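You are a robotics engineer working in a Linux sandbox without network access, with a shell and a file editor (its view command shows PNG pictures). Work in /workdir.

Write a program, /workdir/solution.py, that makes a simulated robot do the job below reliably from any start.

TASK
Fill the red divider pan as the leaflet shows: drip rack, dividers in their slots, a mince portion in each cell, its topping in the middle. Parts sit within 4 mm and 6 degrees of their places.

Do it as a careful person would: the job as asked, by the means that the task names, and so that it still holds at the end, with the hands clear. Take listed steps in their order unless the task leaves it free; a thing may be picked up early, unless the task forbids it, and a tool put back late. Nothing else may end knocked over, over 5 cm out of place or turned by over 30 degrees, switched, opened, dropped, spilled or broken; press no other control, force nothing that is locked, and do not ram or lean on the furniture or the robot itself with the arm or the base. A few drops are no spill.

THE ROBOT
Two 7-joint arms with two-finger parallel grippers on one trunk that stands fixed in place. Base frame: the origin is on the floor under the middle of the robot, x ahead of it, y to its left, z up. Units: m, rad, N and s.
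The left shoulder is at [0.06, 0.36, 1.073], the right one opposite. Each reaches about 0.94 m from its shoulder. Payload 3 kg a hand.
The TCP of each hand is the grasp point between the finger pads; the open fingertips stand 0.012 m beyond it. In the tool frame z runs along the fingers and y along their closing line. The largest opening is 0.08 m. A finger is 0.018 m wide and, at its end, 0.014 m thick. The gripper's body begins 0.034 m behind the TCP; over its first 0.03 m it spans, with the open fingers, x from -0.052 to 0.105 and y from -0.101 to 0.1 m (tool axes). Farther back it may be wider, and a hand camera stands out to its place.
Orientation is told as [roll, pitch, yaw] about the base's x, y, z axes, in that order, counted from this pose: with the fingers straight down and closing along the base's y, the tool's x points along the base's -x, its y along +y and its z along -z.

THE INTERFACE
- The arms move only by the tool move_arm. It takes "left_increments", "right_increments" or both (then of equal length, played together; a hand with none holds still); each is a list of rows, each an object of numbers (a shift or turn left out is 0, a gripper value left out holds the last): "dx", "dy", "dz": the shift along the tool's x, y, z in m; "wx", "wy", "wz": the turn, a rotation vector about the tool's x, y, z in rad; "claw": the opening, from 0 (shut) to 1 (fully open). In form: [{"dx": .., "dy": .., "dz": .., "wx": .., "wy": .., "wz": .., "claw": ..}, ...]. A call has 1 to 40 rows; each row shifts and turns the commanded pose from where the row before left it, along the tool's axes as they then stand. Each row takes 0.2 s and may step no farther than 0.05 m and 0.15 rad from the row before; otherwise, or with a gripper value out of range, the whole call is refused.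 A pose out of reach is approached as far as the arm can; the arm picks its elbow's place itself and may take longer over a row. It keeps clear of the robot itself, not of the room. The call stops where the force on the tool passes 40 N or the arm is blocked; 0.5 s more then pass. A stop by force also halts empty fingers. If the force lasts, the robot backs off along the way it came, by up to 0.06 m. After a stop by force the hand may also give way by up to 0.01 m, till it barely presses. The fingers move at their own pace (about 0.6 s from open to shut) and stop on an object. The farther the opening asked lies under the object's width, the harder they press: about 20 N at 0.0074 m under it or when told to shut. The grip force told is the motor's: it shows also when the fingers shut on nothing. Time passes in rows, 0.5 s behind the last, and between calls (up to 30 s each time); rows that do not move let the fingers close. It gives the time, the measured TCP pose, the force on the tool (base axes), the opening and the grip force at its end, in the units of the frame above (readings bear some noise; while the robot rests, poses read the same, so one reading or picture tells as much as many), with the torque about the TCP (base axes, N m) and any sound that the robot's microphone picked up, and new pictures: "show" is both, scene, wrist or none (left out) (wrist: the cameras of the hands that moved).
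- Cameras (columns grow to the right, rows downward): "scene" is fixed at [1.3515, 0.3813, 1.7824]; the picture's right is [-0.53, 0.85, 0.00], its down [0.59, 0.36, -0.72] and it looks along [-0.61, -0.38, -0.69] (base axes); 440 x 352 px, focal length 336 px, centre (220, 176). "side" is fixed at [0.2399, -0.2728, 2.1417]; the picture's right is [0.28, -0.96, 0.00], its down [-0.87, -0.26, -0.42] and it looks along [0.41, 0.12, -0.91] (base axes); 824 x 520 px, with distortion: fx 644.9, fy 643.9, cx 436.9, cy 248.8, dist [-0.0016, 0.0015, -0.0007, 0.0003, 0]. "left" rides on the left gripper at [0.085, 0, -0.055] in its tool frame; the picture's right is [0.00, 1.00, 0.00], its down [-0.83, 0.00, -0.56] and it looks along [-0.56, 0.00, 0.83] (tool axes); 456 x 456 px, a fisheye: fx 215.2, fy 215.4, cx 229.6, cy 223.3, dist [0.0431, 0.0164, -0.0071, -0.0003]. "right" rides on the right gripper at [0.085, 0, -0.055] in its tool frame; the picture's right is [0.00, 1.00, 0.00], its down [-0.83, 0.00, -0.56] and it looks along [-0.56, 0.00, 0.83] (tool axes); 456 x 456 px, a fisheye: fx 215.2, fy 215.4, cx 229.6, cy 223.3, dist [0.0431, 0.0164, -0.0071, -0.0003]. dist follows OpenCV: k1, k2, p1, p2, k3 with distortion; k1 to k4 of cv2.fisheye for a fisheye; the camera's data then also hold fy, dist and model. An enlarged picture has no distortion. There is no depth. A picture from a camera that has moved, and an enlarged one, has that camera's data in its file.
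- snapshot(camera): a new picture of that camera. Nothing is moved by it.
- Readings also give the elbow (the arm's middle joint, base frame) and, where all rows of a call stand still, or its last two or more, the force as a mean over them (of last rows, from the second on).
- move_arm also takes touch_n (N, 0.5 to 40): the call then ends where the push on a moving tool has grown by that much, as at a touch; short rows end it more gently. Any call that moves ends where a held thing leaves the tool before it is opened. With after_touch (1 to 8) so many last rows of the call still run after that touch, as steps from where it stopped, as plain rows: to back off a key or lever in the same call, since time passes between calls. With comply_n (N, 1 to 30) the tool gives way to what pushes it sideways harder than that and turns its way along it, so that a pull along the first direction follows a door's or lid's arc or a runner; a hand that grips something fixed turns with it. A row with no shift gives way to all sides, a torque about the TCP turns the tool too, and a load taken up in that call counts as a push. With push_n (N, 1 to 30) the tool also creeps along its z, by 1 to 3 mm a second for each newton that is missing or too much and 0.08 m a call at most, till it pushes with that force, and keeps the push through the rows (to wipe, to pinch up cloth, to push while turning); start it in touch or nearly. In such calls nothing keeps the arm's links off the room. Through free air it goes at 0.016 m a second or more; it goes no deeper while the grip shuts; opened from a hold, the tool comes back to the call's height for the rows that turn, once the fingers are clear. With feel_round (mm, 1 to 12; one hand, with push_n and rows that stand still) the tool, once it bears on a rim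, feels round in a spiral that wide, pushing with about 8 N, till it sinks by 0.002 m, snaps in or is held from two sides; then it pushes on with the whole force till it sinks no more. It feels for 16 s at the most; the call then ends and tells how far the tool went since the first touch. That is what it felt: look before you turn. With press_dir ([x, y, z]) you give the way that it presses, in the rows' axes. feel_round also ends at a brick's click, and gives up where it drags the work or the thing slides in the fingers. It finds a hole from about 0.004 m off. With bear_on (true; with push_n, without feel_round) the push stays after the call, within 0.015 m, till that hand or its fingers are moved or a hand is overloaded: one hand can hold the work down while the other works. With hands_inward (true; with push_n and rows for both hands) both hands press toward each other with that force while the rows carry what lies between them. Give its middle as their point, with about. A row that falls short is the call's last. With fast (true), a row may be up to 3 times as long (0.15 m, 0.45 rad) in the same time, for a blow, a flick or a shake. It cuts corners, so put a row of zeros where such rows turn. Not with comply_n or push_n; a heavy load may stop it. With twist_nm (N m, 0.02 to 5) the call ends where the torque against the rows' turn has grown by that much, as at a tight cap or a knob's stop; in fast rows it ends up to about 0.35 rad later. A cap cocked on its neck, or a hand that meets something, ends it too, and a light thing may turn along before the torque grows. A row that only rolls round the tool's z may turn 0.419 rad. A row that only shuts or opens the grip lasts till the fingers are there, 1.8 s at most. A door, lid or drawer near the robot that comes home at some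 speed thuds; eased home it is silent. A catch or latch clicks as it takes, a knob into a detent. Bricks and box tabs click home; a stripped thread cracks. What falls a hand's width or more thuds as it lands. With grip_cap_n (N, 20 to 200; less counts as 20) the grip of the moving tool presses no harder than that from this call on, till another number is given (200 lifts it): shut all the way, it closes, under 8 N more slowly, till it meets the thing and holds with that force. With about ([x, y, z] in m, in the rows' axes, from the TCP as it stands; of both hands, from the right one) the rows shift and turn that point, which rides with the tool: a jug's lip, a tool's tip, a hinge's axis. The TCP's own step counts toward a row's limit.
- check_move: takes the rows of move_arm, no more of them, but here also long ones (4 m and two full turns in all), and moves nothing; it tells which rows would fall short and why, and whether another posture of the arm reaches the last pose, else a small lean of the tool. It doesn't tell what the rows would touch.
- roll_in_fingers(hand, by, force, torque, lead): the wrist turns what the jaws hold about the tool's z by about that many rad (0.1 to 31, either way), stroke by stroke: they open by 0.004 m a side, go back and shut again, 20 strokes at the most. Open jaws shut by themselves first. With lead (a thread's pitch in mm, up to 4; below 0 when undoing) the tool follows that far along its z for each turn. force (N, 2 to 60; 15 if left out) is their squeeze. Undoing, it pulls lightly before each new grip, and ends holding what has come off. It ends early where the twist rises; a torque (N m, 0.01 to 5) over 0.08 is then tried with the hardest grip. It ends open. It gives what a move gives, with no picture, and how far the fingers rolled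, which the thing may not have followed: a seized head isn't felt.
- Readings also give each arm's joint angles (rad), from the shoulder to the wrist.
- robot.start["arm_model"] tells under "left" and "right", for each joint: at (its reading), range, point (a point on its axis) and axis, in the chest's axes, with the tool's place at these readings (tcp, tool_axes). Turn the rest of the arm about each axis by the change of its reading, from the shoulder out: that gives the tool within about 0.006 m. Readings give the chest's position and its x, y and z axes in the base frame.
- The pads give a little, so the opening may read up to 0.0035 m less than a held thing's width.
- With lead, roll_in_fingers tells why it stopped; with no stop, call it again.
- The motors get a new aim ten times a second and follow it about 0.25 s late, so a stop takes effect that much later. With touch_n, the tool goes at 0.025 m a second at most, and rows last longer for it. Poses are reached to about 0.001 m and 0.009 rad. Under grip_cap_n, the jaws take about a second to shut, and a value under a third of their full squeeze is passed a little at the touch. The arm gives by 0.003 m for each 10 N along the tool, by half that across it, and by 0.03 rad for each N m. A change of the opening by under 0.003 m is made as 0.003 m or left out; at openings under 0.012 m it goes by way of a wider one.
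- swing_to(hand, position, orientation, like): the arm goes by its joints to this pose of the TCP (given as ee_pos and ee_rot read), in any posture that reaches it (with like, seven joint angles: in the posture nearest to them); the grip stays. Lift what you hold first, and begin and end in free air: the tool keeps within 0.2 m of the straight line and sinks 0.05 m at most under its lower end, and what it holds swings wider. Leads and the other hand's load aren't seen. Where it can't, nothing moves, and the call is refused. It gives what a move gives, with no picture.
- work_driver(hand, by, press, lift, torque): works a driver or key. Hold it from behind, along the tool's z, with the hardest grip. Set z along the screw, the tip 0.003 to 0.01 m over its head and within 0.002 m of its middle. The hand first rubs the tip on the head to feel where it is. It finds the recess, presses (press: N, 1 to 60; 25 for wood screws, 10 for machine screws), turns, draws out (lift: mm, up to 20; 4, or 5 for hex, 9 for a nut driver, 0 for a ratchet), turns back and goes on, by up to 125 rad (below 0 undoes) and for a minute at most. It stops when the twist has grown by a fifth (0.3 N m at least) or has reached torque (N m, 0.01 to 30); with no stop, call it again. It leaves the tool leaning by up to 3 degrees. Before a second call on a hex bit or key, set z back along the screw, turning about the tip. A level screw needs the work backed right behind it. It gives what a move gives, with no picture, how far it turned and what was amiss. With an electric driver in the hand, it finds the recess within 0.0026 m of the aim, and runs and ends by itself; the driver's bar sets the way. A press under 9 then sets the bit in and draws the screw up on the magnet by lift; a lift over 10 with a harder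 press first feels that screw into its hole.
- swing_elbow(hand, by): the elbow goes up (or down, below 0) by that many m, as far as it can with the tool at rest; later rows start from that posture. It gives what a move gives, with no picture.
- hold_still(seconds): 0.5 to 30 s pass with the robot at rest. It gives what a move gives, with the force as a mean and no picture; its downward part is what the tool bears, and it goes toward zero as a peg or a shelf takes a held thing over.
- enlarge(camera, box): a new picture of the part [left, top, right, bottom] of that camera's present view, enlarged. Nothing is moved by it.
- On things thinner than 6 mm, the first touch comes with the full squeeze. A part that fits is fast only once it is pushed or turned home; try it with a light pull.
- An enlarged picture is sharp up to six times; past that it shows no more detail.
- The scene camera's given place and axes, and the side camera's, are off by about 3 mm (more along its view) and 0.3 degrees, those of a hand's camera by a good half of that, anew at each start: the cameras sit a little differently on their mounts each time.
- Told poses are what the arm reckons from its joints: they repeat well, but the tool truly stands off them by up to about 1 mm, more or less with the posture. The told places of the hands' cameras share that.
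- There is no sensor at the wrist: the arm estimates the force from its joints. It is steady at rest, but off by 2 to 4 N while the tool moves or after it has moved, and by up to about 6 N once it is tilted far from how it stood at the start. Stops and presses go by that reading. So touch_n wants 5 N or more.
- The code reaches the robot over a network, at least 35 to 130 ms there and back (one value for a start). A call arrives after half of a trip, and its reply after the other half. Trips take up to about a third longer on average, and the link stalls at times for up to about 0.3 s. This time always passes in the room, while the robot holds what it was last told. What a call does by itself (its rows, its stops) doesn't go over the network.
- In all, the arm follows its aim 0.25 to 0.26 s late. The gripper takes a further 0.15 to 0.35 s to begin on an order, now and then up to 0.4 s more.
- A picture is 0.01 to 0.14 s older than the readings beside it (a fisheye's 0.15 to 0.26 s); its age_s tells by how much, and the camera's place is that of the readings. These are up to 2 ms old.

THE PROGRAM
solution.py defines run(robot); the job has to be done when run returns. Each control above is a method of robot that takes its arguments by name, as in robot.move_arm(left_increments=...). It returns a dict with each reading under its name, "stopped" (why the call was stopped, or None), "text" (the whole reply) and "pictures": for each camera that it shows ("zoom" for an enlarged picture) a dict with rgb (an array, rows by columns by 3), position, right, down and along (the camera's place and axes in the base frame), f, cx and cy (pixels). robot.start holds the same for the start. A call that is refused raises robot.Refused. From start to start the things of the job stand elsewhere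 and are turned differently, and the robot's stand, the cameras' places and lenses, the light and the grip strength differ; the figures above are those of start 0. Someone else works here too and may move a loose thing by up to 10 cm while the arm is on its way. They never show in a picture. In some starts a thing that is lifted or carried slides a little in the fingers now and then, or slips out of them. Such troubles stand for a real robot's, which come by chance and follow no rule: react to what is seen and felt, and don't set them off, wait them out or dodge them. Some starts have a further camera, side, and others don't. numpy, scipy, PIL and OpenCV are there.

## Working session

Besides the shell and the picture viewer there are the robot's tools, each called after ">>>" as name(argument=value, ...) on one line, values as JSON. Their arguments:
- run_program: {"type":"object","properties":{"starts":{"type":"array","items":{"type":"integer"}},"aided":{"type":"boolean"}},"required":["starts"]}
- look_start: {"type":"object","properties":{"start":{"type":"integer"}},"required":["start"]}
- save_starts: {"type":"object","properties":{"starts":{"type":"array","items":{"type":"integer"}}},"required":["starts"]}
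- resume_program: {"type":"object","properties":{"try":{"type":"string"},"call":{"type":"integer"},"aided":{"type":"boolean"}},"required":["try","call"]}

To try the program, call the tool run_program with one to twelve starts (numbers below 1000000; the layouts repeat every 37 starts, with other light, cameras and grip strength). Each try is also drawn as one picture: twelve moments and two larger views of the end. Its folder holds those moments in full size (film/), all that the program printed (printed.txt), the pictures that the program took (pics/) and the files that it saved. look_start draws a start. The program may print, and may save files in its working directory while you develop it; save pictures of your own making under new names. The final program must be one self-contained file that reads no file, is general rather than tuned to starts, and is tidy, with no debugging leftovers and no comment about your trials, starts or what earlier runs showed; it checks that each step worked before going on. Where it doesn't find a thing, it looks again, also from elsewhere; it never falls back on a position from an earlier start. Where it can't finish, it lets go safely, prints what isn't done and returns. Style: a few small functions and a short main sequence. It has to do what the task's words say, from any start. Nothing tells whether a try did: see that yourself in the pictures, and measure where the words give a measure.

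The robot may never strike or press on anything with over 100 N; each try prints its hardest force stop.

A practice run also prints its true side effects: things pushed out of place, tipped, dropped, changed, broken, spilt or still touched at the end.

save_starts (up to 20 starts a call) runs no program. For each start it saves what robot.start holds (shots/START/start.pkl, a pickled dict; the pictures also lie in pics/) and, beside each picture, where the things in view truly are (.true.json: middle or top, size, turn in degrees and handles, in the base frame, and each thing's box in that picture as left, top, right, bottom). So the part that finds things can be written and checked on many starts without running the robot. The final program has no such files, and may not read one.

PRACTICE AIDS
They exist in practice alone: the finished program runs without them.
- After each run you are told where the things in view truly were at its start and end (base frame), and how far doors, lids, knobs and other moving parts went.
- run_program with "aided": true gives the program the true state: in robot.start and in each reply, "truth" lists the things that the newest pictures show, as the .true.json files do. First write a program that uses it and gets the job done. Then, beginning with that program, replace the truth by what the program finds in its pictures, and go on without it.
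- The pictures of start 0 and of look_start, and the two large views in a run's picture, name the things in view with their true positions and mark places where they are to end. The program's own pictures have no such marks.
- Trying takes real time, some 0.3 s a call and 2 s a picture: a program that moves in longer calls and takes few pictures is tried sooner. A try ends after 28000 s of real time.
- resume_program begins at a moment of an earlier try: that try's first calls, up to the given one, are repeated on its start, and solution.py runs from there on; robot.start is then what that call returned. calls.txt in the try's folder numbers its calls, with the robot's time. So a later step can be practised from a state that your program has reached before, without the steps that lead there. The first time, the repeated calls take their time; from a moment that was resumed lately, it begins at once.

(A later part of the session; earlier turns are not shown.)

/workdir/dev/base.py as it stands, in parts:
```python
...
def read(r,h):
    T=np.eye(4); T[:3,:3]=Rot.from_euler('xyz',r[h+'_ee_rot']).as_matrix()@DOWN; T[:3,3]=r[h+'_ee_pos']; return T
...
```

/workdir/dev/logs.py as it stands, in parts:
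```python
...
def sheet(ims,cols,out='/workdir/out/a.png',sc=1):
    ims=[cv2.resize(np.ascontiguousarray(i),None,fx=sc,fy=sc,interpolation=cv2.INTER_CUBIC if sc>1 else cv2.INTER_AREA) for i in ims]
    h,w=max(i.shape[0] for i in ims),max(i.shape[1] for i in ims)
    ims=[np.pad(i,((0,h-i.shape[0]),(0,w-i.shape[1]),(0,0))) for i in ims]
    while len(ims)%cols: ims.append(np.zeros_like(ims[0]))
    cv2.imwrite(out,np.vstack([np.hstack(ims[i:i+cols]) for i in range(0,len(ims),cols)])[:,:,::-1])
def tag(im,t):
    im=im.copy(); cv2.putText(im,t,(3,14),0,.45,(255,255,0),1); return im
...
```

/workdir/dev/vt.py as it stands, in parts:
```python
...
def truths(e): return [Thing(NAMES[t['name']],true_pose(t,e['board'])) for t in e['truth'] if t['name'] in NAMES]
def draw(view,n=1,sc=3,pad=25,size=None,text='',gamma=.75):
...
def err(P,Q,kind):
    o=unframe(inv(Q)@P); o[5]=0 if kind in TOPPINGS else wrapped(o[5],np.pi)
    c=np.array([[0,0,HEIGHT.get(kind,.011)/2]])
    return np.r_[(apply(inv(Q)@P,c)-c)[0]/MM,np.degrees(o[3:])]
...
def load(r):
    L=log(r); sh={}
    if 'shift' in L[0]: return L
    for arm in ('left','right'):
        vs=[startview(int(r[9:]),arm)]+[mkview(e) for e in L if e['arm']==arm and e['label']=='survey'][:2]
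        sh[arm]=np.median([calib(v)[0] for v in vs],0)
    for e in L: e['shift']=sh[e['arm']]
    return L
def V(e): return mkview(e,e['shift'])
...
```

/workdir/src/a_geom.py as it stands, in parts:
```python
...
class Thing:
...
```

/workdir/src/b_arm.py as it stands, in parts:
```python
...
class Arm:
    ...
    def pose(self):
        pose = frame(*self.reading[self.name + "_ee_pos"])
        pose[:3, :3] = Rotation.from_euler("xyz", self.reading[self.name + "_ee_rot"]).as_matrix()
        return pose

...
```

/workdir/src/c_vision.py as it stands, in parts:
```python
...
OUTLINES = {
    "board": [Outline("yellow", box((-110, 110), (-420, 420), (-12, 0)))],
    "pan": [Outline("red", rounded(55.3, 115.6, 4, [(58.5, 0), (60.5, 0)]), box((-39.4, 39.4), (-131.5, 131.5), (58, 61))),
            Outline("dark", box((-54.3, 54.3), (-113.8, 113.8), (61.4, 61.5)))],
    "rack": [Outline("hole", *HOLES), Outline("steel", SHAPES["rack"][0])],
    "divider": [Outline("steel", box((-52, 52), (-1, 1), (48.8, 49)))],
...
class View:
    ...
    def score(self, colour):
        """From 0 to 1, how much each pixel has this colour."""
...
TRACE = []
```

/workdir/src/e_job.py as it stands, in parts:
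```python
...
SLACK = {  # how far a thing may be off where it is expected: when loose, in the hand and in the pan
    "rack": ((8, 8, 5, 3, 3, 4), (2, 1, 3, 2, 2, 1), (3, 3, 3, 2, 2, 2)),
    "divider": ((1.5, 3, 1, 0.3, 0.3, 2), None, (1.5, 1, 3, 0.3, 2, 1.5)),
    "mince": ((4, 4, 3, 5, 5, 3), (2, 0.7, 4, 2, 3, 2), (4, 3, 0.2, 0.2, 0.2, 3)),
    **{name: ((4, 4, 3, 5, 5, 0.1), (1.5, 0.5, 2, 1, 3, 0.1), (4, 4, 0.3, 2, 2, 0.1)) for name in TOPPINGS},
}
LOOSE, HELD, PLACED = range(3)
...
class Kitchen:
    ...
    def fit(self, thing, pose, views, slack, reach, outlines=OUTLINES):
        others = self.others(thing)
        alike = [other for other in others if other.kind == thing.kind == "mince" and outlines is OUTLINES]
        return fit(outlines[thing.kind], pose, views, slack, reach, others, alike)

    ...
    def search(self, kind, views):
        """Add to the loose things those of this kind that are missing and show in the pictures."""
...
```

```bash
cd /workdir; cat > dev/divstat.py <<'E'
import glob,re,sys
import numpy as np
rows=[]
for f in sorted(glob.glob('runs/0[12]*/notes.txt')):
    if int(f[5:8])<int(sys.argv[1]): continue
    L=open(f).read().split('\n')
    for i,l in enumerate(L):
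        if re.match(r'\d+ pre \d+ divider',l) and 'pinch' in L[i+1] and 'held' in L[i+2] and 'err' in L[i+2] and 'err' in L[i+3]:
            g=lambda s:eval(re.search(r'err(\[.*?\])',s).group(1))
            pre,held,pan=g(l),g(L[i+2]),g(L[i+3]); sh=eval(re.search(r'(\[.*?\])',L[i+3]).group(1))
            n=0;j=i+4
            while 'STOP' in L[j]: n+=1;j+=1
            lean=L[i+1].split('lean')[1]
            rows.append((pre[1],held[0],pan[0],sh[0],pan[0]-held[0],pan[1]-held[1],n))
            print(f[5:16],'pre',pre,'held',held,'pan',pan[:2],'sh',sh,'rel %.1f %.1f'%(pan[0]-held[0],pan[1]-held[1]),n,L[j].split()[1],lean)
r=np.array(rows); print(r.mean(0).round(2),r.std(0).round(2))
E
python dev/divstat.py 19 | cut -c1-170
```

```text
019_start38 pre [0.2, -0.6, 0.3] held [0.4, 0.1, -1.0] pan [-0.3, -0.4] sh [0.55, -1.03] rel -0.7 -0.5 0 PUT  [-0.0, -0.0, -90.0]
019_start38 pre [0.2, -0.4, 0.4] held [0.2, 0.2, 0.9] pan [-0.3, -0.2] sh [0.45, -0.41] rel -0.5 -0.4 0 PUT  [0.0, -0.0, -90.0]
019_start38 pre [0.3, -0.2, 0.5] held [-0.2, -0.1, -0.8] pan [-0.3, -0.3] sh [0.68, 0.49] rel -0.1 -0.2 0 PUT  [0.0, -0.0, -90.0]
019_start41 pre [-0.2, 0.9, 0.7] held [0.7, 1.0, 0.2] pan [0.3, -1.5] sh [0.34, -0.28] rel -0.4 -2.5 2 BLOCKED  [-0.0, -0.0, -89.0]
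019_start41 pre [-0.0, 0.5, 0.5] held [-0.3, 0.8, 0.6] pan [-0.4, -0.9] sh [0.22, -0.78] rel -0.1 -1.7 2 BLOCKED  [0.0, 0.0, -90.0]
019_start41 pre [-0.3, 1.1, 0.4] held [0.3, 1.1, 0.0] pan [-0.1, -0.7] sh [0.14, -0.65] rel -0.4 -1.8 0 PUT  [0.0, -0.0, -90.0]
019_start43 pre [-0.3, 0.2, 0.9] held [0.5, -0.3, 0.0] pan [0.5, -0.3] sh [1.25, -0.41] rel 0.0 0.0 0 PUT  [-0.0, 0.0, -90.0]
019_start43 pre [0.7, 0.5, 0.6] held [-0.7, 0.0, 0.2] pan [0.2, -0.8] sh [0.79, -0.67] rel 0.9 -0.8 0 PUT  [-0.0, 0.0, -90.0]
019_start43 pre [1.1, 1.5, 0.4] held [-1.4, 0.1, 0.3] pan [0.6, -0.6] sh [1.17, -0.04] rel 2.0 -0.7 0 PUT  [-0.0, -0.0, -90.0]
019_start44 pre [-0.2, 0.9, 0.4] held [0.6, 0.3, 0.6] pan [-1.0, -1.7] sh [-0.48, -1.27] rel -1.6 -2.0 2 PUT  [-0.0, -0.0, -90.0]
019_start44 pre [0.2, 1.1, 0.5] held [0.5, 0.8, 0.5] pan [-1.9, -2.0] sh [-1.74, -0.67] rel -2.4 -2.8 0 PUT  [0.0, -0.0, -90.0]
019_start44 pre [-0.4, 0.9, 0.3] held [0.8, 0.3, 0.3] pan [-0.9, -1.3] sh [-0.94, -0.34] rel -1.7 -1.6 0 PUT  [0.0, -0.0, -91.0]
019_start45 pre [-0.9, 1.3, 0.6] held [-1.7, 0.3, -0.5] pan [-0.3, 1.0] sh [-0.28, 0.85] rel 1.4 0.7 0 PUT  [-10.0, -0.0, -90.0]
019_start45 pre [-0.9, 0.5, 0.6] held [0.1, 0.3, 1.3] pan [-0.6, 1.1] sh [0.02, 1.08] rel -0.7 0.8 0 PUT  [-10.0, -1.0, -90.0]
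019_start45 pre [-0.5, 1.5, 0.5] held [-1.4, 0.5, -0.5] pan [-0.8, 1.7] sh [-0.59, 1.78] rel 0.6 1.2 1 PUT  [-10.0, 0.0, -90.0]
019_start46 pre [-0.9, 1.2, 0.5] held [-0.7, 1.4, -0.7] pan [0.1, -0.3] sh [-0.24, -0.73] rel 0.8 -1.7 0 PUT  [-0.0, -0.0, -89.0]
019_start46 pre [-0.4, 1.2, 0.5] held [-0.0, 1.4, -0.1] pan [0.5, -0.2] sh [0.1, -0.73] rel 0.5 -1.6 0 PUT  [-0.0, 0.0, -90.0]
019_start46 pre [-0.7, 1.0, 0.4] held [0.4, 1.5, 0.0] pan [0.2, 0.0] sh [0.11, -0.75] rel -0.2 -1.5 0 PUT  [-0.0, -0.0, -89.0]
019_start47 pre [0.1, 1.7, 0.4] held [-1.4, 0.6, 0.0] pan [0.2, 0.9] sh [-0.3, -1.05] rel 1.6 0.3 1 PUT  [0.0, 0.0, -89.0]
019_start47 pre [0.1, 0.5, 0.5] held [1.0, 0.7, -0.5] pan [0.6, 1.3] sh [-0.29, -0.56] rel -0.4 0.6 0 PUT  [-10.0, 0.0, -90.0]
019_start47 pre [-0.1, 0.7, 0.5] held [1.1, 0.3, -0.1] pan [0.8, 1.4] sh [0.07, -0.24] rel -0.3 1.1 0 PUT  [-10.0, 0.0, -90.0]
019_start48 pre [-0.8, 2.2, 0.7] held [-2.5, 0.7, -0.2] pan [-0.1, 0.8] sh [0.0, -0.84] rel 2.4 0.1 0 PUT  [0.0, -0.0, -90.0]
019_start48 pre [-1.0, 2.0, 0.5] held [-2.0, 0.2, -0.8] pan [-0.1, 1.1] sh [0.03, -0.56] rel 1.9 0.9 0 PUT  [0.0, -0.0, -90.0]
019_start48 pre [-0.6, 2.7, 0.2] held [-2.2, 0.9, -0.7] pan [0.6, 1.6] sh [0.69, 0.15] rel 2.8 0.7 2 PUT  [-10.0, -0.0, -90.0]
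019_start52 pre [0.0, 1.8, 0.5] held [-0.2, 2.4, -0.7] pan [0.4, -0.5] sh [0.32, -0.44] rel 0.6 -2.9 0 PUT  [-10.0, 0.0, -90.0]
019_start52 pre [-0.3, 0.9, 0.7] held [0.2, 1.2, -0.7] pan [0.3, -0.2] sh [-0.35, -0.53] rel 0.1 -1.4 0 PUT  [0.0, -0.0, -89.0]
019_start52 pre [0.0, 1.3, 0.4] held [-0.5, 1.9, 1.0] pan [0.7, -0.1] sh [0.64, -1.24] rel 1.2 -2.0 0 PUT  [0.0, -0.0, -90.0]
019_start54 pre [-1.0, 0.4, 0.3] held [-1.0, 0.1, -0.4] pan [-0.5, -0.3] sh [0.82, -0.02] rel 0.5 -0.4 0 PUT  [0.0, 0.0, -90.0]
019_start54 pre [-0.9, -0.1, 0.4] held [-0.1, 0.4, 0.7] pan [-0.1, -0.4] sh [0.66, 0.16] rel 0.0 -0.8 0 PUT  [-10.0, -0.0, -90.0]
019_start54 pre [-1.0, 0.7, 0.2] held [-0.7, 0.7, -0.7] pan [-0.2, -0.4] sh [0.03, 0.3] rel 0.5 -1.1 0 PUT  [-10.0, -0.0, -90.0]
019_start58 pre [0.7, 0.5, 0.5] held [0.4, 1.2, -0.8] pan [0.9, -0.7] sh [-0.84, -0.46] rel 0.5 -1.9 1 PUT  [-40.0, -0.0, -90.0]
019_start58 pre [0.4, 0.5, 0.1] held [-0.3, -0.0, -0.9] pan [-0.3, -0.2] sh [-1.64, -0.93] rel 0.0 -0.2 0 PUT  [-10.0, 0.0, -90.0]
019_start58 pre [-0.3, 0.2, 0.4] held [-0.2, 0.8, -0.2] pan [0.1, -0.4] sh [0.24, -0.68] rel 0.3 -1.2 1 PUT  [0.0, -0.0, -90.0]
019_start68 pre [-0.1, 0.1, 0.2] held [-0.7, -0.1, -0.4] pan [0.3, -1.2] sh [0.64, -0.2] rel 1.0 -1.1 0 PUT  [0.0, -0.0, -90.0]
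019_start68 pre [0.1, 0.1, 0.6] held [-0.1, 1.1, -1.1] pan [-0.7, -1.2] sh [-0.78, -0.19] rel -0.6 -2.3 0 PUT  [-0.0, 0.0, -90.0]
019_start68 pre [0.4, 0.4, 0.5] held [-0.1, 0.0, -0.5] pan [-0.5, -1.2] sh [-0.37, 0.04] rel -0.4 -1.2 0 PUT  [-0.0, -0.0, -90.0]
021_start49 pre [-0.9, -0.2, 0.4] held [-0.0, 0.2, 1.3] pan [0.4, -0.3] sh [0.77, 0.08] rel 0.4 -0.5 0 PUT  [0.0, -0.0, -90.0]
021_start49 pre [-0.9, 0.0, 0.5] held [0.4, 0.9, -0.5] pan [-0.2, -0.3] sh [0.43, -0.05] rel -0.6 -1.2 0 PUT  [-0.0, 0.0, -90.0]
021_start49 pre [-1.3, 0.0, 0.2] held [0.3, 0.3, 0.1] pan [-0.5, -0.4] sh [0.3, -0.01] rel -0.8 -0.7 0 PUT  [0.0, -0.0, -90.0]
021_start50 pre [0.1, 0.7, 0.5] held [0.2, 0.6, -0.1] pan [-1.6, 0.2] sh [-1.35, 0.96] rel -1.8 -0.4 0 PUT  [-0.0, 0.0, -90.0]
021_start50 pre [-1.1, 0.6, 0.5] held [-0.5, 0.0, 0.1] pan [-0.8, 0.0] sh [-1.59, 0.05] rel -0.3 0.0 0 PUT  [0.0, 0.0, -90.0]
021_start50 pre [-0.8, 0.9, 0.4] held [0.3, 0.1, -1.2] pan [-0.2, -0.1] sh [-0.57, 0.62] rel -0.5 -0.2 0 PUT  [0.0, 0.0, -90.0]
021_start55 pre [0.5, -0.4, 0.4] held [0.3, -0.6, -1.1] pan [1.4, -0.8] sh [1.21, 0.68] rel 1.1 -0.2 0 PUT  [-0.0, 0.0, -90.0]
021_start55 pre [0.7, -0.3, 0.5] held [0.3, -0.1, 0.5] pan [0.8, -1.4] sh [0.87, 0.09] rel 0.5 -1.3 1 PUT  [-0.0, 0.0, -90.0]
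021_start55 pre [0.7, -0.2, 0.5] held [0.6, 0.1, -0.3] pan [1.0, -1.4] sh [1.23, 0.42] rel 0.4 -1.5 0 PUT  [0.0, 0.0, -90.0]
021_start56 pre [1.5, -0.1, 0.6] held [0.3, -0.5, 0.4] pan [0.4, 0.5] sh [0.12, 0.88] rel 0.1 1.0 0 PUT  [-0.0, 0.0, -89.0]
021_start56 pre [0.8, 0.3, 0.6] held [-0.5, -0.3, 0.0] pan [0.7, 0.8] sh [0.91, 1.27] rel 1.2 1.1 1 PUT  [-0.0, 0.0, -89.0]
021_start56 pre [0.6, 0.1, 0.3] held [-1.0, 0.1, -0.9] pan [1.2, 1.6] sh [1.04, 1.34] rel 2.2 1.5 2 BLOCKED  [-0.0, -0.0, -89.0]
021_start57 pre [-0.1, 0.2, 0.5] held [0.3, 0.2, -0.8] pan [0.8, 0.1] sh [1.06, 0.89] rel 0.5 -0.1 0 PUT  [0.0, 0.0, -90.0]
021_start57 pre [0.1, 0.0, 0.7] held [0.3, 0.8, 0.4] pan [0.6, 0.2] sh [0.9, 0.78] rel 0.3 -0.6 0 PUT  [-0.0, 0.0, -89.0]
021_start57 pre [0.1, 0.2, 0.4] held [-0.3, 0.7, 0.4] pan [0.7, -0.2] sh [0.9, 0.41] rel 1.0 -0.9 1 PUT  [-10.0, -0.0, -89.0]
021_start59 pre [-1.1, -0.2, 0.5] held [-0.4, -1.1, -0.9] pan [-0.8, -0.2] sh [0.38, 0.5] rel -0.4 0.9 0 PUT  [0.0, 0.0, -89.0]
021_start59 pre [-0.8, 0.5, 0.5] held [-1.4, -0.5, -0.5] pan [-0.8, -0.0] sh [0.33, 0.58] rel 0.6 0.5 0 PUT  [-0.0, -0.0, -89.0]
021_start59 pre [-0.5, 0.1, 0.2] held [-1.0, -0.3, -0.3] pan [-0.5, -0.0] sh [-0.18, 0.51] rel 0.5 0.3 0 PUT  [-0.0, 0.0, -89.0]
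021_start60 pre [-1.0, 1.2, 0.4] held [-2.0, 0.4, -0.8] pan [-0.3, 0.0] sh [0.55, -0.33] rel 1.7 -0.4 0 PUT  [0.0, -0.0, -90.0]
021_start60 pre [-1.2, 1.1, 0.4] held [-1.2, -0.0, -0.3] pan [-0.1, -0.3] sh [0.46, -0.83] rel 1.1 -0.3 0 PUT  [-0.0, -0.0, -90.0]
021_start60 pre [-0.8, 1.5, 0.4] held [-2.3, -0.2, -0.9] pan [-0.8, 0.2] sh [0.68, -0.46] rel 1.5 0.4 0 PUT  [0.0, -0.0, -90.0]
021_start61 pre [0.7, -0.6, 0.4] held [-0.3, -1.3, -0.7] pan [1.7, -1.7] sh [1.66, -0.81] rel 2.0 -0.4 1 PUT  [0.0, 0.0, -90.0]
021_start61 pre [0.9, -0.3, 0.6] held [-0.2, -1.3, -0.3] pan [0.7, -1.7] sh [0.69, -1.0] rel 0.9 -0.4 0 PUT  [-0.0, 0.0, -89.0]
021_start61 pre [0.7, -0.4, 0.4] held [-0.7, -2.0, -0.2] pan [1.8, -1.8] sh [1.83, -0.62] rel 2.5 0.2 3 BLOCKED  [-10.0, -0.0, -90.0]
021_start62 pre [-1.3, -0.9, 0.7] held [-1.1, -0.3, -0.7] pan [-0.6, 0.2] sh [0.18, -0.05] rel 0.5 0.5 0 PUT  [0.0, 0.0, -90.0]
021_start62 pre [-1.1, -0.7, 0.9] held [-0.4, -0.1, 0.2] pan [-0.4, 0.6] sh [0.57, 0.4] rel 0.0 0.7 0 PUT  [0.0, 0.0, -90.0]
021_start62 pre [-0.9, -0.1, 0.8] held [0.0, 0.8, 9.6] pan [-0.2, 0.6] sh [0.42, 0.31] rel -0.2 -0.2 2 BLOCKED  [-0.0, 0.0, -90.0]
021_start63 pre [0.7, 0.5, 0.6] held [-0.8, -0.4, 0.6] pan [1.0, -0.0] sh [1.08, 1.19] rel 1.8 0.4 1 PUT  [0.0, 0.0, -90.0]
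021_start63 pre [0.2, 1.0, 0.4] held [-1.7, -0.5, 0.2] pan [1.4, -0.2] sh [0.89, 0.18] rel 3.1 0.3 2 BLOCKED  [0.0, -0.0, -90.0]
021_start63 pre [0.2, 1.2, 0.4] held [-1.4, 0.0, -0.8] pan [2.0, 0.3] sh [1.26, 0.29] rel 3.4 0.3 2 BLOCKED  [-10.0, 0.0, -90.0]
021_start64 pre [0.5, 1.7, 0.3] held [-1.7, 0.4, -0.6] pan [1.3, 0.5] sh [0.99, -0.05] rel 3.0 0.1 2 BLOCKED  [-0.0, 0.0, -89.0]
021_start64 pre [1.0, 1.5, 0.6] held [-0.3, -0.2, -0.6] pan [1.0, 0.9] sh [0.75, 0.24] rel 1.3 1.1 2 BLOCKED  [-0.0, 0.0, -90.0]
021_start64 pre [0.7, 1.6, 0.3] held [-0.7, 0.8, 0.1] pan [1.7, 0.8] sh [1.19, 0.62] rel 2.4 0.0 2 BLOCKED  [-0.0, 0.0, -90.0]
021_start65 pre [0.8, 1.3, 0.6] held [-1.7, 0.6, 0.0] pan [-0.1, 0.5] sh [0.19, 0.22] rel 1.6 -0.1 0 PUT  [-0.0, -0.0, -90.0]
021_start65 pre [0.9, 0.9, 0.5] held [-1.5, 0.2, -0.8] pan [0.2, 0.8] sh [0.56, 0.3] rel 1.7 0.6 1 PUT  [0.0, 0.0, -90.0]
021_start65 pre [0.7, 1.2, 0.3] held [-0.8, -0.2, 0.0] pan [0.4, 0.6] sh [-1.97, 1.68] rel 1.2 0.8 0 PUT  [0.0, 0.0, -90.0]
[ 0.61 -0.44  0.16  0.28  0.6  -0.4   0.49] [0.75 0.85 0.78 0.78 1.18 1.03 0.8 ]
```

```bash
cd /workdir; cat dev/logs.py; cat > /tmp/a.py <<'E'
exec(open('/workdir/dev/vt.py').read())
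L=load('021_start63'); ims=[]
for i in (14,17,21):
    im=L[i]['pic']['rgb']; ims.append(tag(cv2.resize(im[130:456,100:360],None,fx=2,fy=2,interpolation=cv2.INTER_CUBIC),str(i)))
cv2.imwrite('out/a.png',np.hstack(ims)[...,::-1])
E
python /tmp/a.py
```

```text
import pickle,glob,cv2,numpy as np
def log(run):
    f=glob.glob(f'/workdir/runs/{run}/log.pk?')[0]
    if f.endswith('l'): L=pickle.load(open(f,'rb'))
    else:
        L=[]; h=open(f,'rb')
        while h.peek(1): L.append(pickle.load(h))
    for e in L:
        e['pic']['rgb']=cv2.imdecode(e['pic']['rgb'],1)
    return L
def sheet(ims,cols,out='/workdir/out/a.png',sc=1):
    ims=[cv2.resize(np.ascontiguousarray(i),None,fx=sc,fy=sc,interpolation=cv2.INTER_CUBIC if sc>1 else cv2.INTER_AREA) for i in ims]
    h,w=max(i.shape[0] for i in ims),max(i.shape[1] for i in ims)
    ims=[np.pad(i,((0,h-i.shape[0]),(0,w-i.shape[1]),(0,0))) for i in ims]
    while len(ims)%cols: ims.append(np.zeros_like(ims[0]))
    cv2.imwrite(out,np.vstack([np.hstack(ims[i:i+cols]) for i in range(0,len(ims),cols)])[:,:,::-1])
def tag(im,t):
    im=im.copy(); cv2.putText(im,t,(3,14),0,.45,(255,255,0),1); return im
if __name__=='__main__':
    import sys
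    L=log(sys.argv[1])
    if len(sys.argv)==2: print(' '.join(f"{i}:{e['label']}-{(e['kind'] or '')[:3]}" for i,e in enumerate(L)))
    else: sheet([tag(L[int(i)]['pic']['rgb'][30:380],f"{i} {L[int(i)]['label']} {L[int(i)]['kind']}") for i in sys.argv[2:]],4)
```

View /workdir/out/a.png

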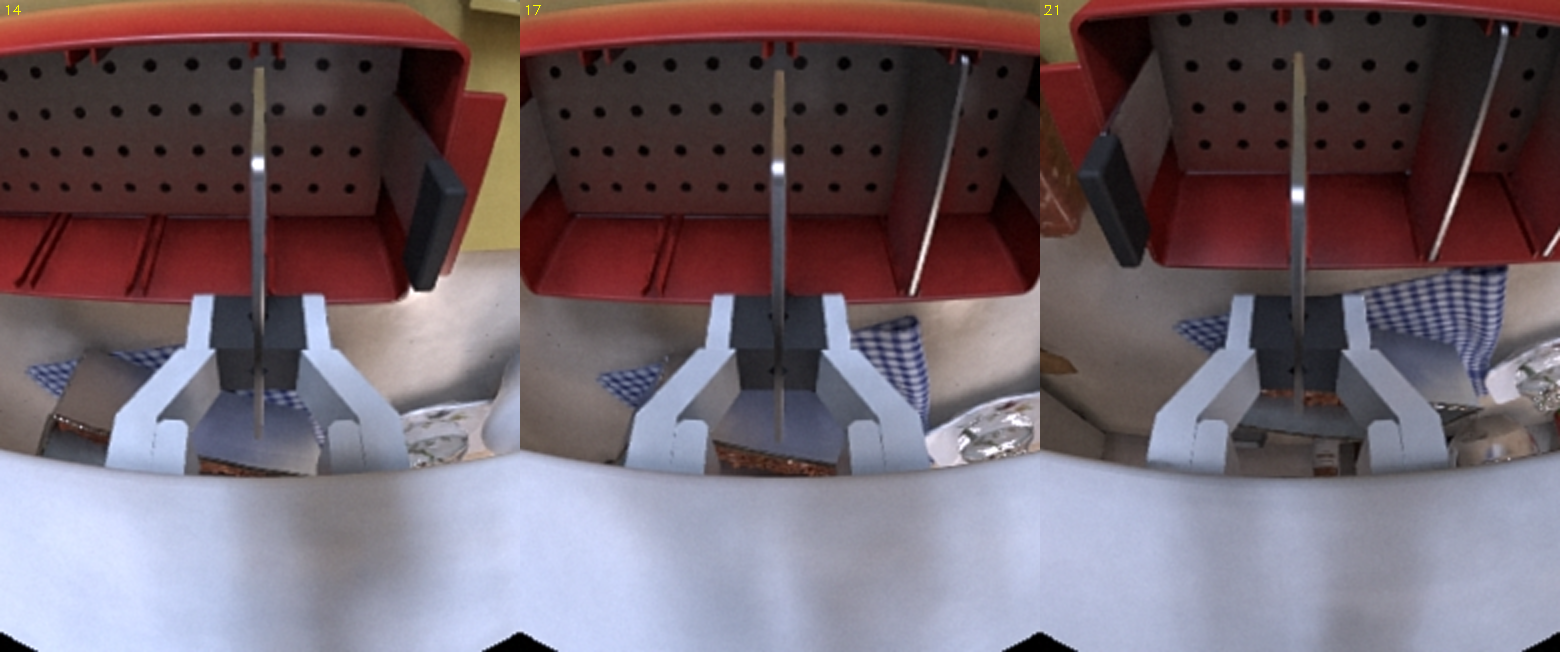

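```bash
cd /workdir; ls runs/021_start63; awk '$0 ~ /21[5-9]\.|22[0-3]\./' runs/021_start63/calls.txt | cut -c1-200 | head -20; cat runs/021_start63/stops.txt | head -5 | cut -c1-500
```

```text
calls.txt
film
film.png
log.pks
notes.txt
pics
printed.txt
solution.py
stops.txt
81 216.4 s move_arm
82 217.9 s move_arm
83 219.0 s move_arm
84 220.5 s move_arm
85 221.6 s move_arm
86 223.0 s move_arm
143.5 {'dx': -8.180899971965694e-05, 'dy': 3.6098472837975404e-05, 'dz': 0.030900431181293486, 'wx': -0.002500920494259434, 'wy': 0.000997692544688697, 'wz': -0.0018490709979702641} {'touch_n': 8} stopped in row 1 (left hand): the force on the tool changed by as much as was asked; the commanded pose now lies on the row's line, as far along as the tool got
178.5 {'dx': -0.00015347881050042922, 'dy': -5.5216313258305005e-05, 'dz': 0.030700549556856416, 'wx': 0.001002544524386011, 'wy': 0.001498300571892447, 'wz': 0.003397978915369835} {'touch_n': 8} stopped in row 1 (left hand): the force on the tool changed by as much as was asked; the commanded pose now lies on the row's line, as far along as the tool got
179.6 {'dx': -0.00042632715049539804, 'dy': 5.9381708865297034e-05, 'dz': 0.02315154822709875, 'wx': 0.001002544524386011, 'wy': 0.001498300571892447, 'wz': 0.003397978915369835} {'touch_n': 8} stopped in row 1 (left hand): the force on the tool changed by as much as was asked; the commanded pose now lies on the row's line, as far along as the tool got
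185.2 {'dx': 0.00010538287253158973, 'dy': -9.183984387706179e-05, 'dz': 0.030001091053775797, 'wx': -0.0029999988867176926, 'wy': -3.165365225945322e-06, 'wz': -0.0021102419012806284} {'touch_n': 8} stopped in row 1 (left hand): the force on the tool changed by as much as was asked; the commanded pose now lies on the row's line, as far along as the tool got
186.3 {'dx': -0.00019253321092993492, 'dy': 7.165412396215043e-05, 'dz': 0.023449992176428625, 'wx': -0.0029999993517787573, 'wy': -2.41536522594561e-06, 'wz': -0.001610242276280872} {'touch_n': 8} stopped in row 1 (left hand): the force on the tool changed by as much as was asked; the commanded pose now lies on the row's line, as far along as the tool got
```

```bash
cd /workdir; grep -n "" runs/021_start57/notes.txt | sed -n '18,70p' | cut -c1-170
```

```text
18:162 PUT 14 divider 0 0.93 [1.2, 0.2, -0.6] [0.0, -0.0, -0.0] true [1.0, 0.0, 0.0] 0 0
19:168 pre 15 divider 0.87 err[0.1, 0.2, 0.4] tilt 0/0 yaw 0.4
20:172 pinch left 1.7 32.5 lean [-10.0, -0.0, -89.0]
21:180 held 16 None [-0.0, -0.0, 0.0] [-0.0, 0.0, 0.0] err[-0.3, 0.7, 0.4] tilt 0/0 yaw 0.4
22:180 pan True 0.72 [0.9, 0.41] err[0.7, -0.2, 0.0] tilt 0/0 yaw 0.3
23:184 STOP  the force on the tool changed by  [740.1, 30.5, 984.4] 1.7 32.9
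24:196 PUT 17 divider -54 0.93 [1.0, -0.1, -0.4] [-0.0, -0.0, 0.0] true [1.0, -0.5, 0.0] 0 0
25:205 pre 18 mince 0.81 err[-0.6, -0.9, -0.3] tilt 0/0 yaw -0.1
26:210 STOP  the held thing left the tool; the [671.1, -114.1, 959.2] 44.2 30.6
27:211 pinch left 43.2 26.8 lean [-10.0, 2.0, -100.0]
28:220 held 19 0.72 [2.4, -0.8, -2.3] [0.0, -3.0, -1.0] err[3.7, -1.0, -3.2] tilt 3/0 yaw -1.4
29:220 pan True 0.67 [0.6, 0.07] err[1.0, 0.0, 0.0] tilt 0/0 yaw 0.8
30:234 BAD 20 mince 82 0.82 [-3.2, -0.2, -0.1] [-0.0, 0.0, 3.0] true [-5.0, -0.5, 0.0] 0 3
31:234 SLIDE mince [3.22, 0.25]
32:249 PUT 21 mince 82 0.87 [-1.5, -0.2, -0.1] [-0.0, -0.0, 2.0] true [-3.0, -0.5, 0.0] 0 2
33:264 pre 22 mince 0.81 err[1.7, -0.2, 0.1] tilt 0/0 yaw 0.4
34:269 STOP  the held thing left the tool; the [782.6, -146.7, 961.0] 43.9 29.0
35:270 pinch right 45.9 4.7 lean [1.0, -20.0, -176.0]
36:277 held 23 0.66 [-8.7, -0.0, 2.4] [0.0, 2.0, 1.0] err[8.9, 0.2, 2.8] tilt 3/1 yaw 1.0
37:277 pan True 0.88 [1.16, -0.37] err[1.2, -0.5, 0.0] tilt 0/0 yaw 0.7
38:280 held 24 0.5 [-7.5, -0.4, 2.8] [0.0, 2.0, 2.0] err[16.1, 1.0, 4.6] tilt 1/2 yaw 2.2
39:280 pan True 0.87 [0.1, 0.15] err[1.3, -0.3, 0.0] tilt 0/0 yaw 0.6
40:284 held 25 0.4 [-0.0, 0.0, -0.0] [-0.0, 0.0, -0.0] err[16.1, 0.2, 4.3] tilt 0/4 yaw 2.5
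41:284 pan True 0.87 [0.09, -0.13] err[1.4, -0.5, 0.0] tilt 0/0 yaw 0.6
42:294 BAD 26 mince 28 0.41 unseen true [-18.0, -1.5, 22.0] 47 -1
43:321 SURVEY 30 missing ['mince', 'mince', 'mince', 'mince']
44:321    green pepper err[1.9, 0.3, -1.2] tilt 34/24 yaw 0.0
45:321    orange pepper err[2.0, -0.4, -3.2] tilt 32/22 yaw 0.0
46:338 BAD 31 mince 28 0.41 unseen true [-18.0, -1.5, 22.0] 47 -1
47:353 pre 32 mince 0.87 err[1.0, -0.4, 0.1] tilt 0/0 yaw 0.2
48:359 pinch right 43.5 28.0 lean [0.0, -20.0, -179.0]
49:359 STOP  the held thing left the tool; the [766.1, -254.8, 964.8] 43.5 28.4
50:366 held 33 0.66 [0.5, 0.4, -3.2] [1.0, 1.0, 0.0] err[0.0, 0.1, -3.1] tilt 1/0 yaw 0.8
51:371 PAN False None [-3.22, 35.38] err[-0.4, 0.1, 0.0] tilt 0/0 yaw 0.6
52:382 held 35 0.69 [-0.1, 0.3, -0.4] [0.0, 1.0, 0.0] err[-0.6, 0.1, -2.8] tilt 5/6 yaw 0.9
53:385 PAN False None [6.6, 32.24] err[0.2, 0.4, 0.0] tilt 0/0 yaw -0.1
54:394 held 37 0.66 [-0.4, 0.3, 0.3] [0.0, 1.0, 0.0] err[-0.4, -0.3, -2.7] tilt 1/2 yaw 0.6
55:394 pan True 0.42 [0.75, -1.67] err[-2.1, -12.3, 0.0] tilt 0/0 yaw -0.2
56:396 STOP  the force on the tool changed by  [717.3, 154.8, 1035.6] 42.8 26.0
57:397 STOP  the force on the tool changed by  [716.9, 156.1, 1035.2] 42.8 26.7
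58:397 BLOCKED mince [-29.43, -22.12, 35.72]
59:400 held 38 0.68 [0.2, 0.0, -0.2] [0.0, -0.0, -0.0] err[-1.0, -0.1, -3.4] tilt 0/3 yaw 0.8
60:400 PAN True 0.44 [0.34, -2.59] err[-1.8, -16.9, 0.0] tilt 0/0 yaw -0.1
61:402 STOP  the force on the tool changed by  [719.5, 155.0, 1034.3] 42.8 26.5
62:404 STOP  the force on the tool changed by  [719.5, 155.1, 1033.8] 42.8 26.2
63:404 BLOCKED mince [-27.32, -21.83, 34.16]
64:407 held 39 0.71 [-0.1, -0.2, 0.3] [0.0, 0.0, 0.0] err[-0.0, 0.2, -3.0] tilt 1/2 yaw 0.6
65:407 pan True 0.45 [-0.02, -0.3] err[-1.8, -17.2, 0.0] tilt 0/0 yaw -0.3
66:409 STOP  the force on the tool changed by  [719.7, 152.5, 1034.5] 42.8 25.9
67:410 STOP  the force on the tool changed by  [720.0, 153.7, 1033.6] 42.8 26.3
68:412 STOP  the force on the tool changed by  [720.2, 153.5, 1033.2] 42.8 26.5
69:412 BLOCKED mince [-26.37, -19.78, 33.49]
70:415 held 40 0.7 [0.2, 0.1, 0.1] [0.0, -0.0, -0.0] err[-0.9, 0.3, -2.8] tilt 1/3 yaw 0.5
```

```bash
cd /workdir; python dev/logs.py 021_start57 22 23 24 25 26 33 37 38; grep -n "" runs/021_start57/notes.txt | sed -n '70,130p' | grep -v STOP | cut -c1-150
```

```text
70:415 held 40 0.7 [0.2, 0.1, 0.1] [0.0, -0.0, -0.0] err[-0.9, 0.3, -2.8] tilt 1/3 yaw 0.5
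71:415 pan True 0.44 [-0.0, -0.23] err[-1.8, -17.4, 0.0] tilt 0/0 yaw -0.4
74:418 BLOCKED mince [-26.36, -21.02, 33.27]
75:421 held 41 0.69 [-1.0, -0.4, 2.2] [-3.0, 4.0, -1.0] err[-1.4, -0.6, -0.3] tilt 5/2 yaw -0.9
76:421 pan True 0.45 [-0.17, 0.07] err[-1.9, -17.3, 0.0] tilt 0/0 yaw -0.2
79:426 BLOCKED mince [-36.8, -29.18, 21.46]
80:428 held 42 0.71 [2.0, 0.2, -3.2] [1.0, -4.0, 1.0] err[-1.5, -0.4, -3.6] tilt 4/7 yaw 0.5
81:428 pan True 0.45 [-0.09, 0.1] err[-2.0, -17.3, 0.0] tilt 0/0 yaw -0.3
84:432 BLOCKED mince [-30.52, -23.45, 22.98]
85:435 held 43 0.69 [-0.6, -0.2, 0.2] [1.0, -0.0, 0.0] err[-0.2, 0.1, -3.9] tilt 1/1 yaw 0.6
86:435 pan True 0.46 [0.03, 0.06] err[-2.0, -17.2, 0.0] tilt 0/0 yaw -0.0
89:440 BLOCKED mince [-24.13, -18.72, 23.52]
90:446 BAD 44 mince 28 0.62 [-2.9, -0.6, 0.2] [0.0, 0.0, -0.0] true [-2.9, -0.6, 0.0] 0 0
91:446 SLIDE mince [2.97, 0.39]
92:476 PUT 45 mince 28 0.71 [-0.2, -0.7, 0.1] [0.0, -0.0, 0.0] true [0.1, -0.4, 0.0] 0 0
93:487 pre 46 mince 0.89 err[2.1, 1.7, -0.9] tilt 0/0 yaw 0.7
95:494 pinch right 45.9 4.0 lean [-30.0, -3.0, 97.0]
96:502 held 47 0.77 [-3.2, -0.1, 1.8] [0.0, 3.0, 1.0] err[1.9, 0.7, 1.2] tilt 3/0 yaw 0.3
97:502 pan True 0.93 [-0.69, 0.46] err[-0.4, 0.8, 0.0] tilt 0/0 yaw -0.8
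102:509 BLOCKED mince [-0.09, 0.38, 8.52]
103:512 held 48 0.78 [0.0, 0.0, 5.4] [-1.0, 0.0, -1.0] err[0.6, 0.1, -0.9] tilt 1/0 yaw 0.1
104:512 pan True 0.93 [-0.0, -0.2] err[-0.4, 0.6, 0.0] tilt 0/0 yaw -0.7
107:516 BLOCKED mince [0.36, 0.91, 6.48]
108:519 held 49 0.72 [-0.4, -0.1, 2.4] [0.0, 1.0, 0.0] err[0.8, 0.6, -0.1] tilt 1/0 yaw -0.1
109:519 pan True 0.93 [0.21, 0.04] err[-0.2, 0.7, 0.0] tilt 0/0 yaw -0.6
112:524 BLOCKED mince [-0.17, 0.15, 5.6]
113:526 held 50 0.77 [-0.2, 0.0, 0.8] [-0.0, 1.0, -1.0] err[0.4, 0.7, -0.3] tilt 0/0 yaw -0.2
114:526 pan True 0.89 [-0.09, -0.03] err[-0.2, 0.6, 0.0] tilt 0/0 yaw -0.5
117:531 BLOCKED mince [0.23, 0.71, 5.08]
118:534 held 51 0.71 [-0.7, -0.3, 0.5] [-0.0, 0.0, 0.0] err[0.8, 1.0, -0.2] tilt 0/1 yaw -0.3
119:534 pan True 0.89 [-0.07, 0.21] err[-0.3, 0.9, 0.0] tilt 0/0 yaw -0.5
122:538 BLOCKED mince [-0.42, 0.09, 4.62]
123:541 held 52 0.7 [-0.2, -0.5, 0.2] [-1.0, -1.0, 0.0] err[1.1, 1.1, -0.6] tilt 1/1 yaw 0.4
124:541 pan True 0.89 [0.39, 0.06] err[0.1, 0.9, 0.0] tilt 0/0 yaw -0.5
125:551 BAD 53 mince -28 0.14 unseen true [3.0, -0.4, 0.0] 0 0
126:578 SURVEY 57 missing ['mince', 'mince', 'mince', 'mince']
127:578    green pepper err[2.9, 0.4, -1.3] tilt 34/24 yaw 0.0
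128:578    orange pepper err[3.2, 0.2, -1.8] tilt 32/22 yaw 0.0
129:588 BAD 58 mince -28 0.14 unseen true [3.0, -0.4, 0.0] 0 0
130:616 SURVEY 62 missing ['mince', 'mince', 'mince', 'mince']
```

View /workdir/out/a.png

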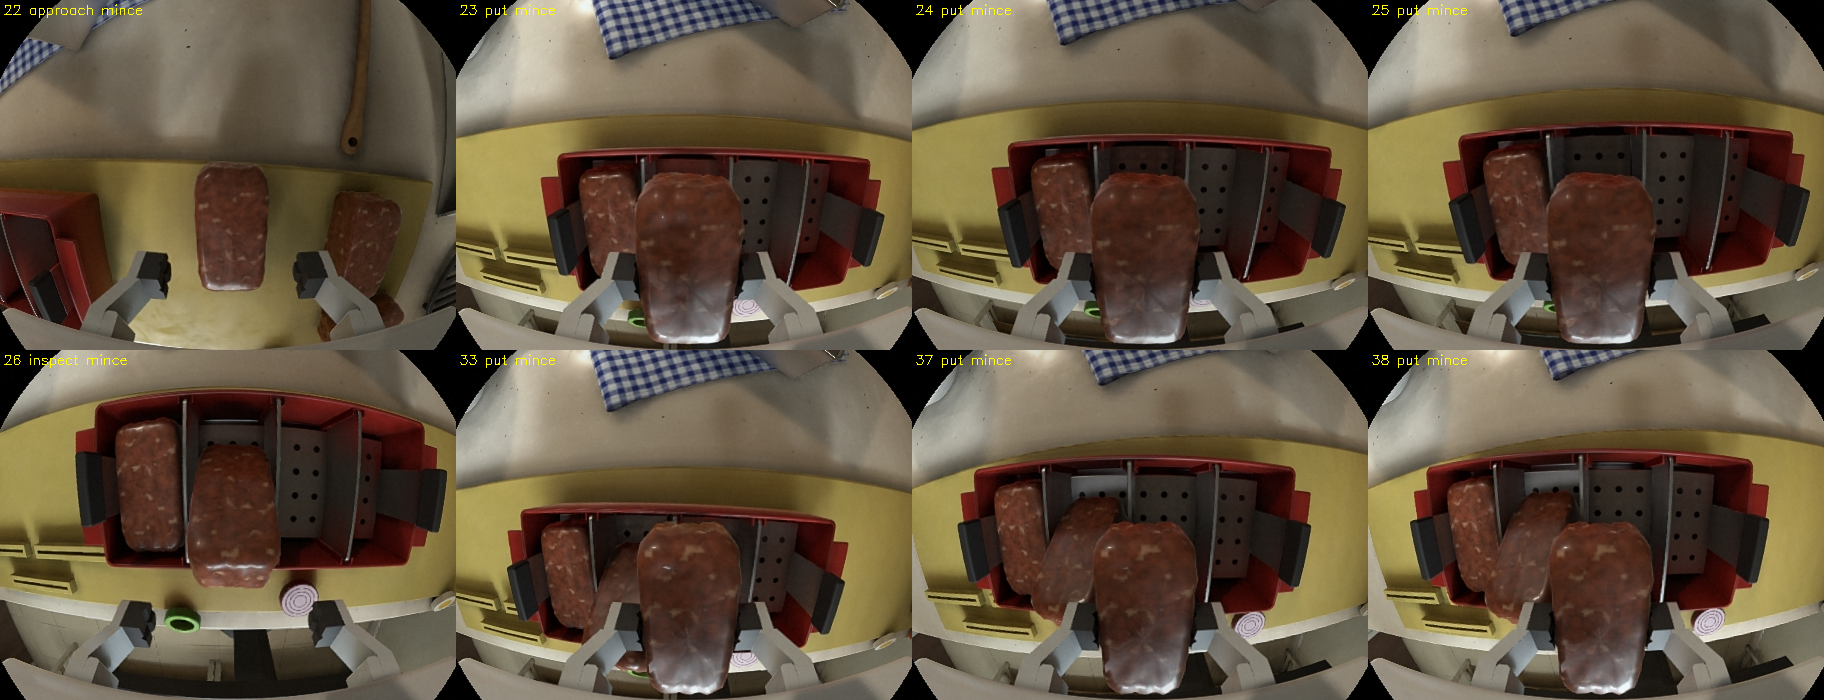

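```bash
cd /workdir; cat > /tmp/a.py <<'E'
exec(open('/workdir/dev/vt.py').read())
L=load('021_start57'); ims=[]
for i in (19,23,47):
    e=L[i]; v=V(e); t=min([t for t in truths(e) if t.kind=='mince'],key=lambda t:norm(t.pose[:3,3]-e['pose'][:3,3]))
    others=[Thing(k,p) for k,p in e['things'] if norm(p[:3,3]-t.pose[:3,3])>.03 or k!='mince']
    alike=[o for o in others if o.kind=='mince']
    TRACE.clear(); fit(OUTLINES['mince'],t.pose,[v],(.01,)*6,.004,others,alike); ims.append(draw(v,1,size=480,text=f'{i} truth'))
    TRACE.clear(); P,q=fit(OUTLINES['mince'],t.pose,[v],SLACK['mince'][HELD],.004,others,alike); print(i,q,err(P,t.pose,'mince')); ims.append(draw(v,1,size=480,text='fit'))
    ims.append(cv2.resize(np.uint8(255*np.dstack([v.score('mince')]*3))[120:400,90:370],(480,480)))
sheet(ims,3)
E
python /tmp/a.py
```

```text
19 0.7207633233103464 [ 3.55 -0.68 -3.1   0.13 -2.51 -0.66]
23 0.5984669539112161 [ 1.38 -0.44  1.06 -0.29 -2.62  0.7 ]
47 0.7631316237726742 [ 2.04  0.59  0.74 -0.54 -1.66 -0.14]
```

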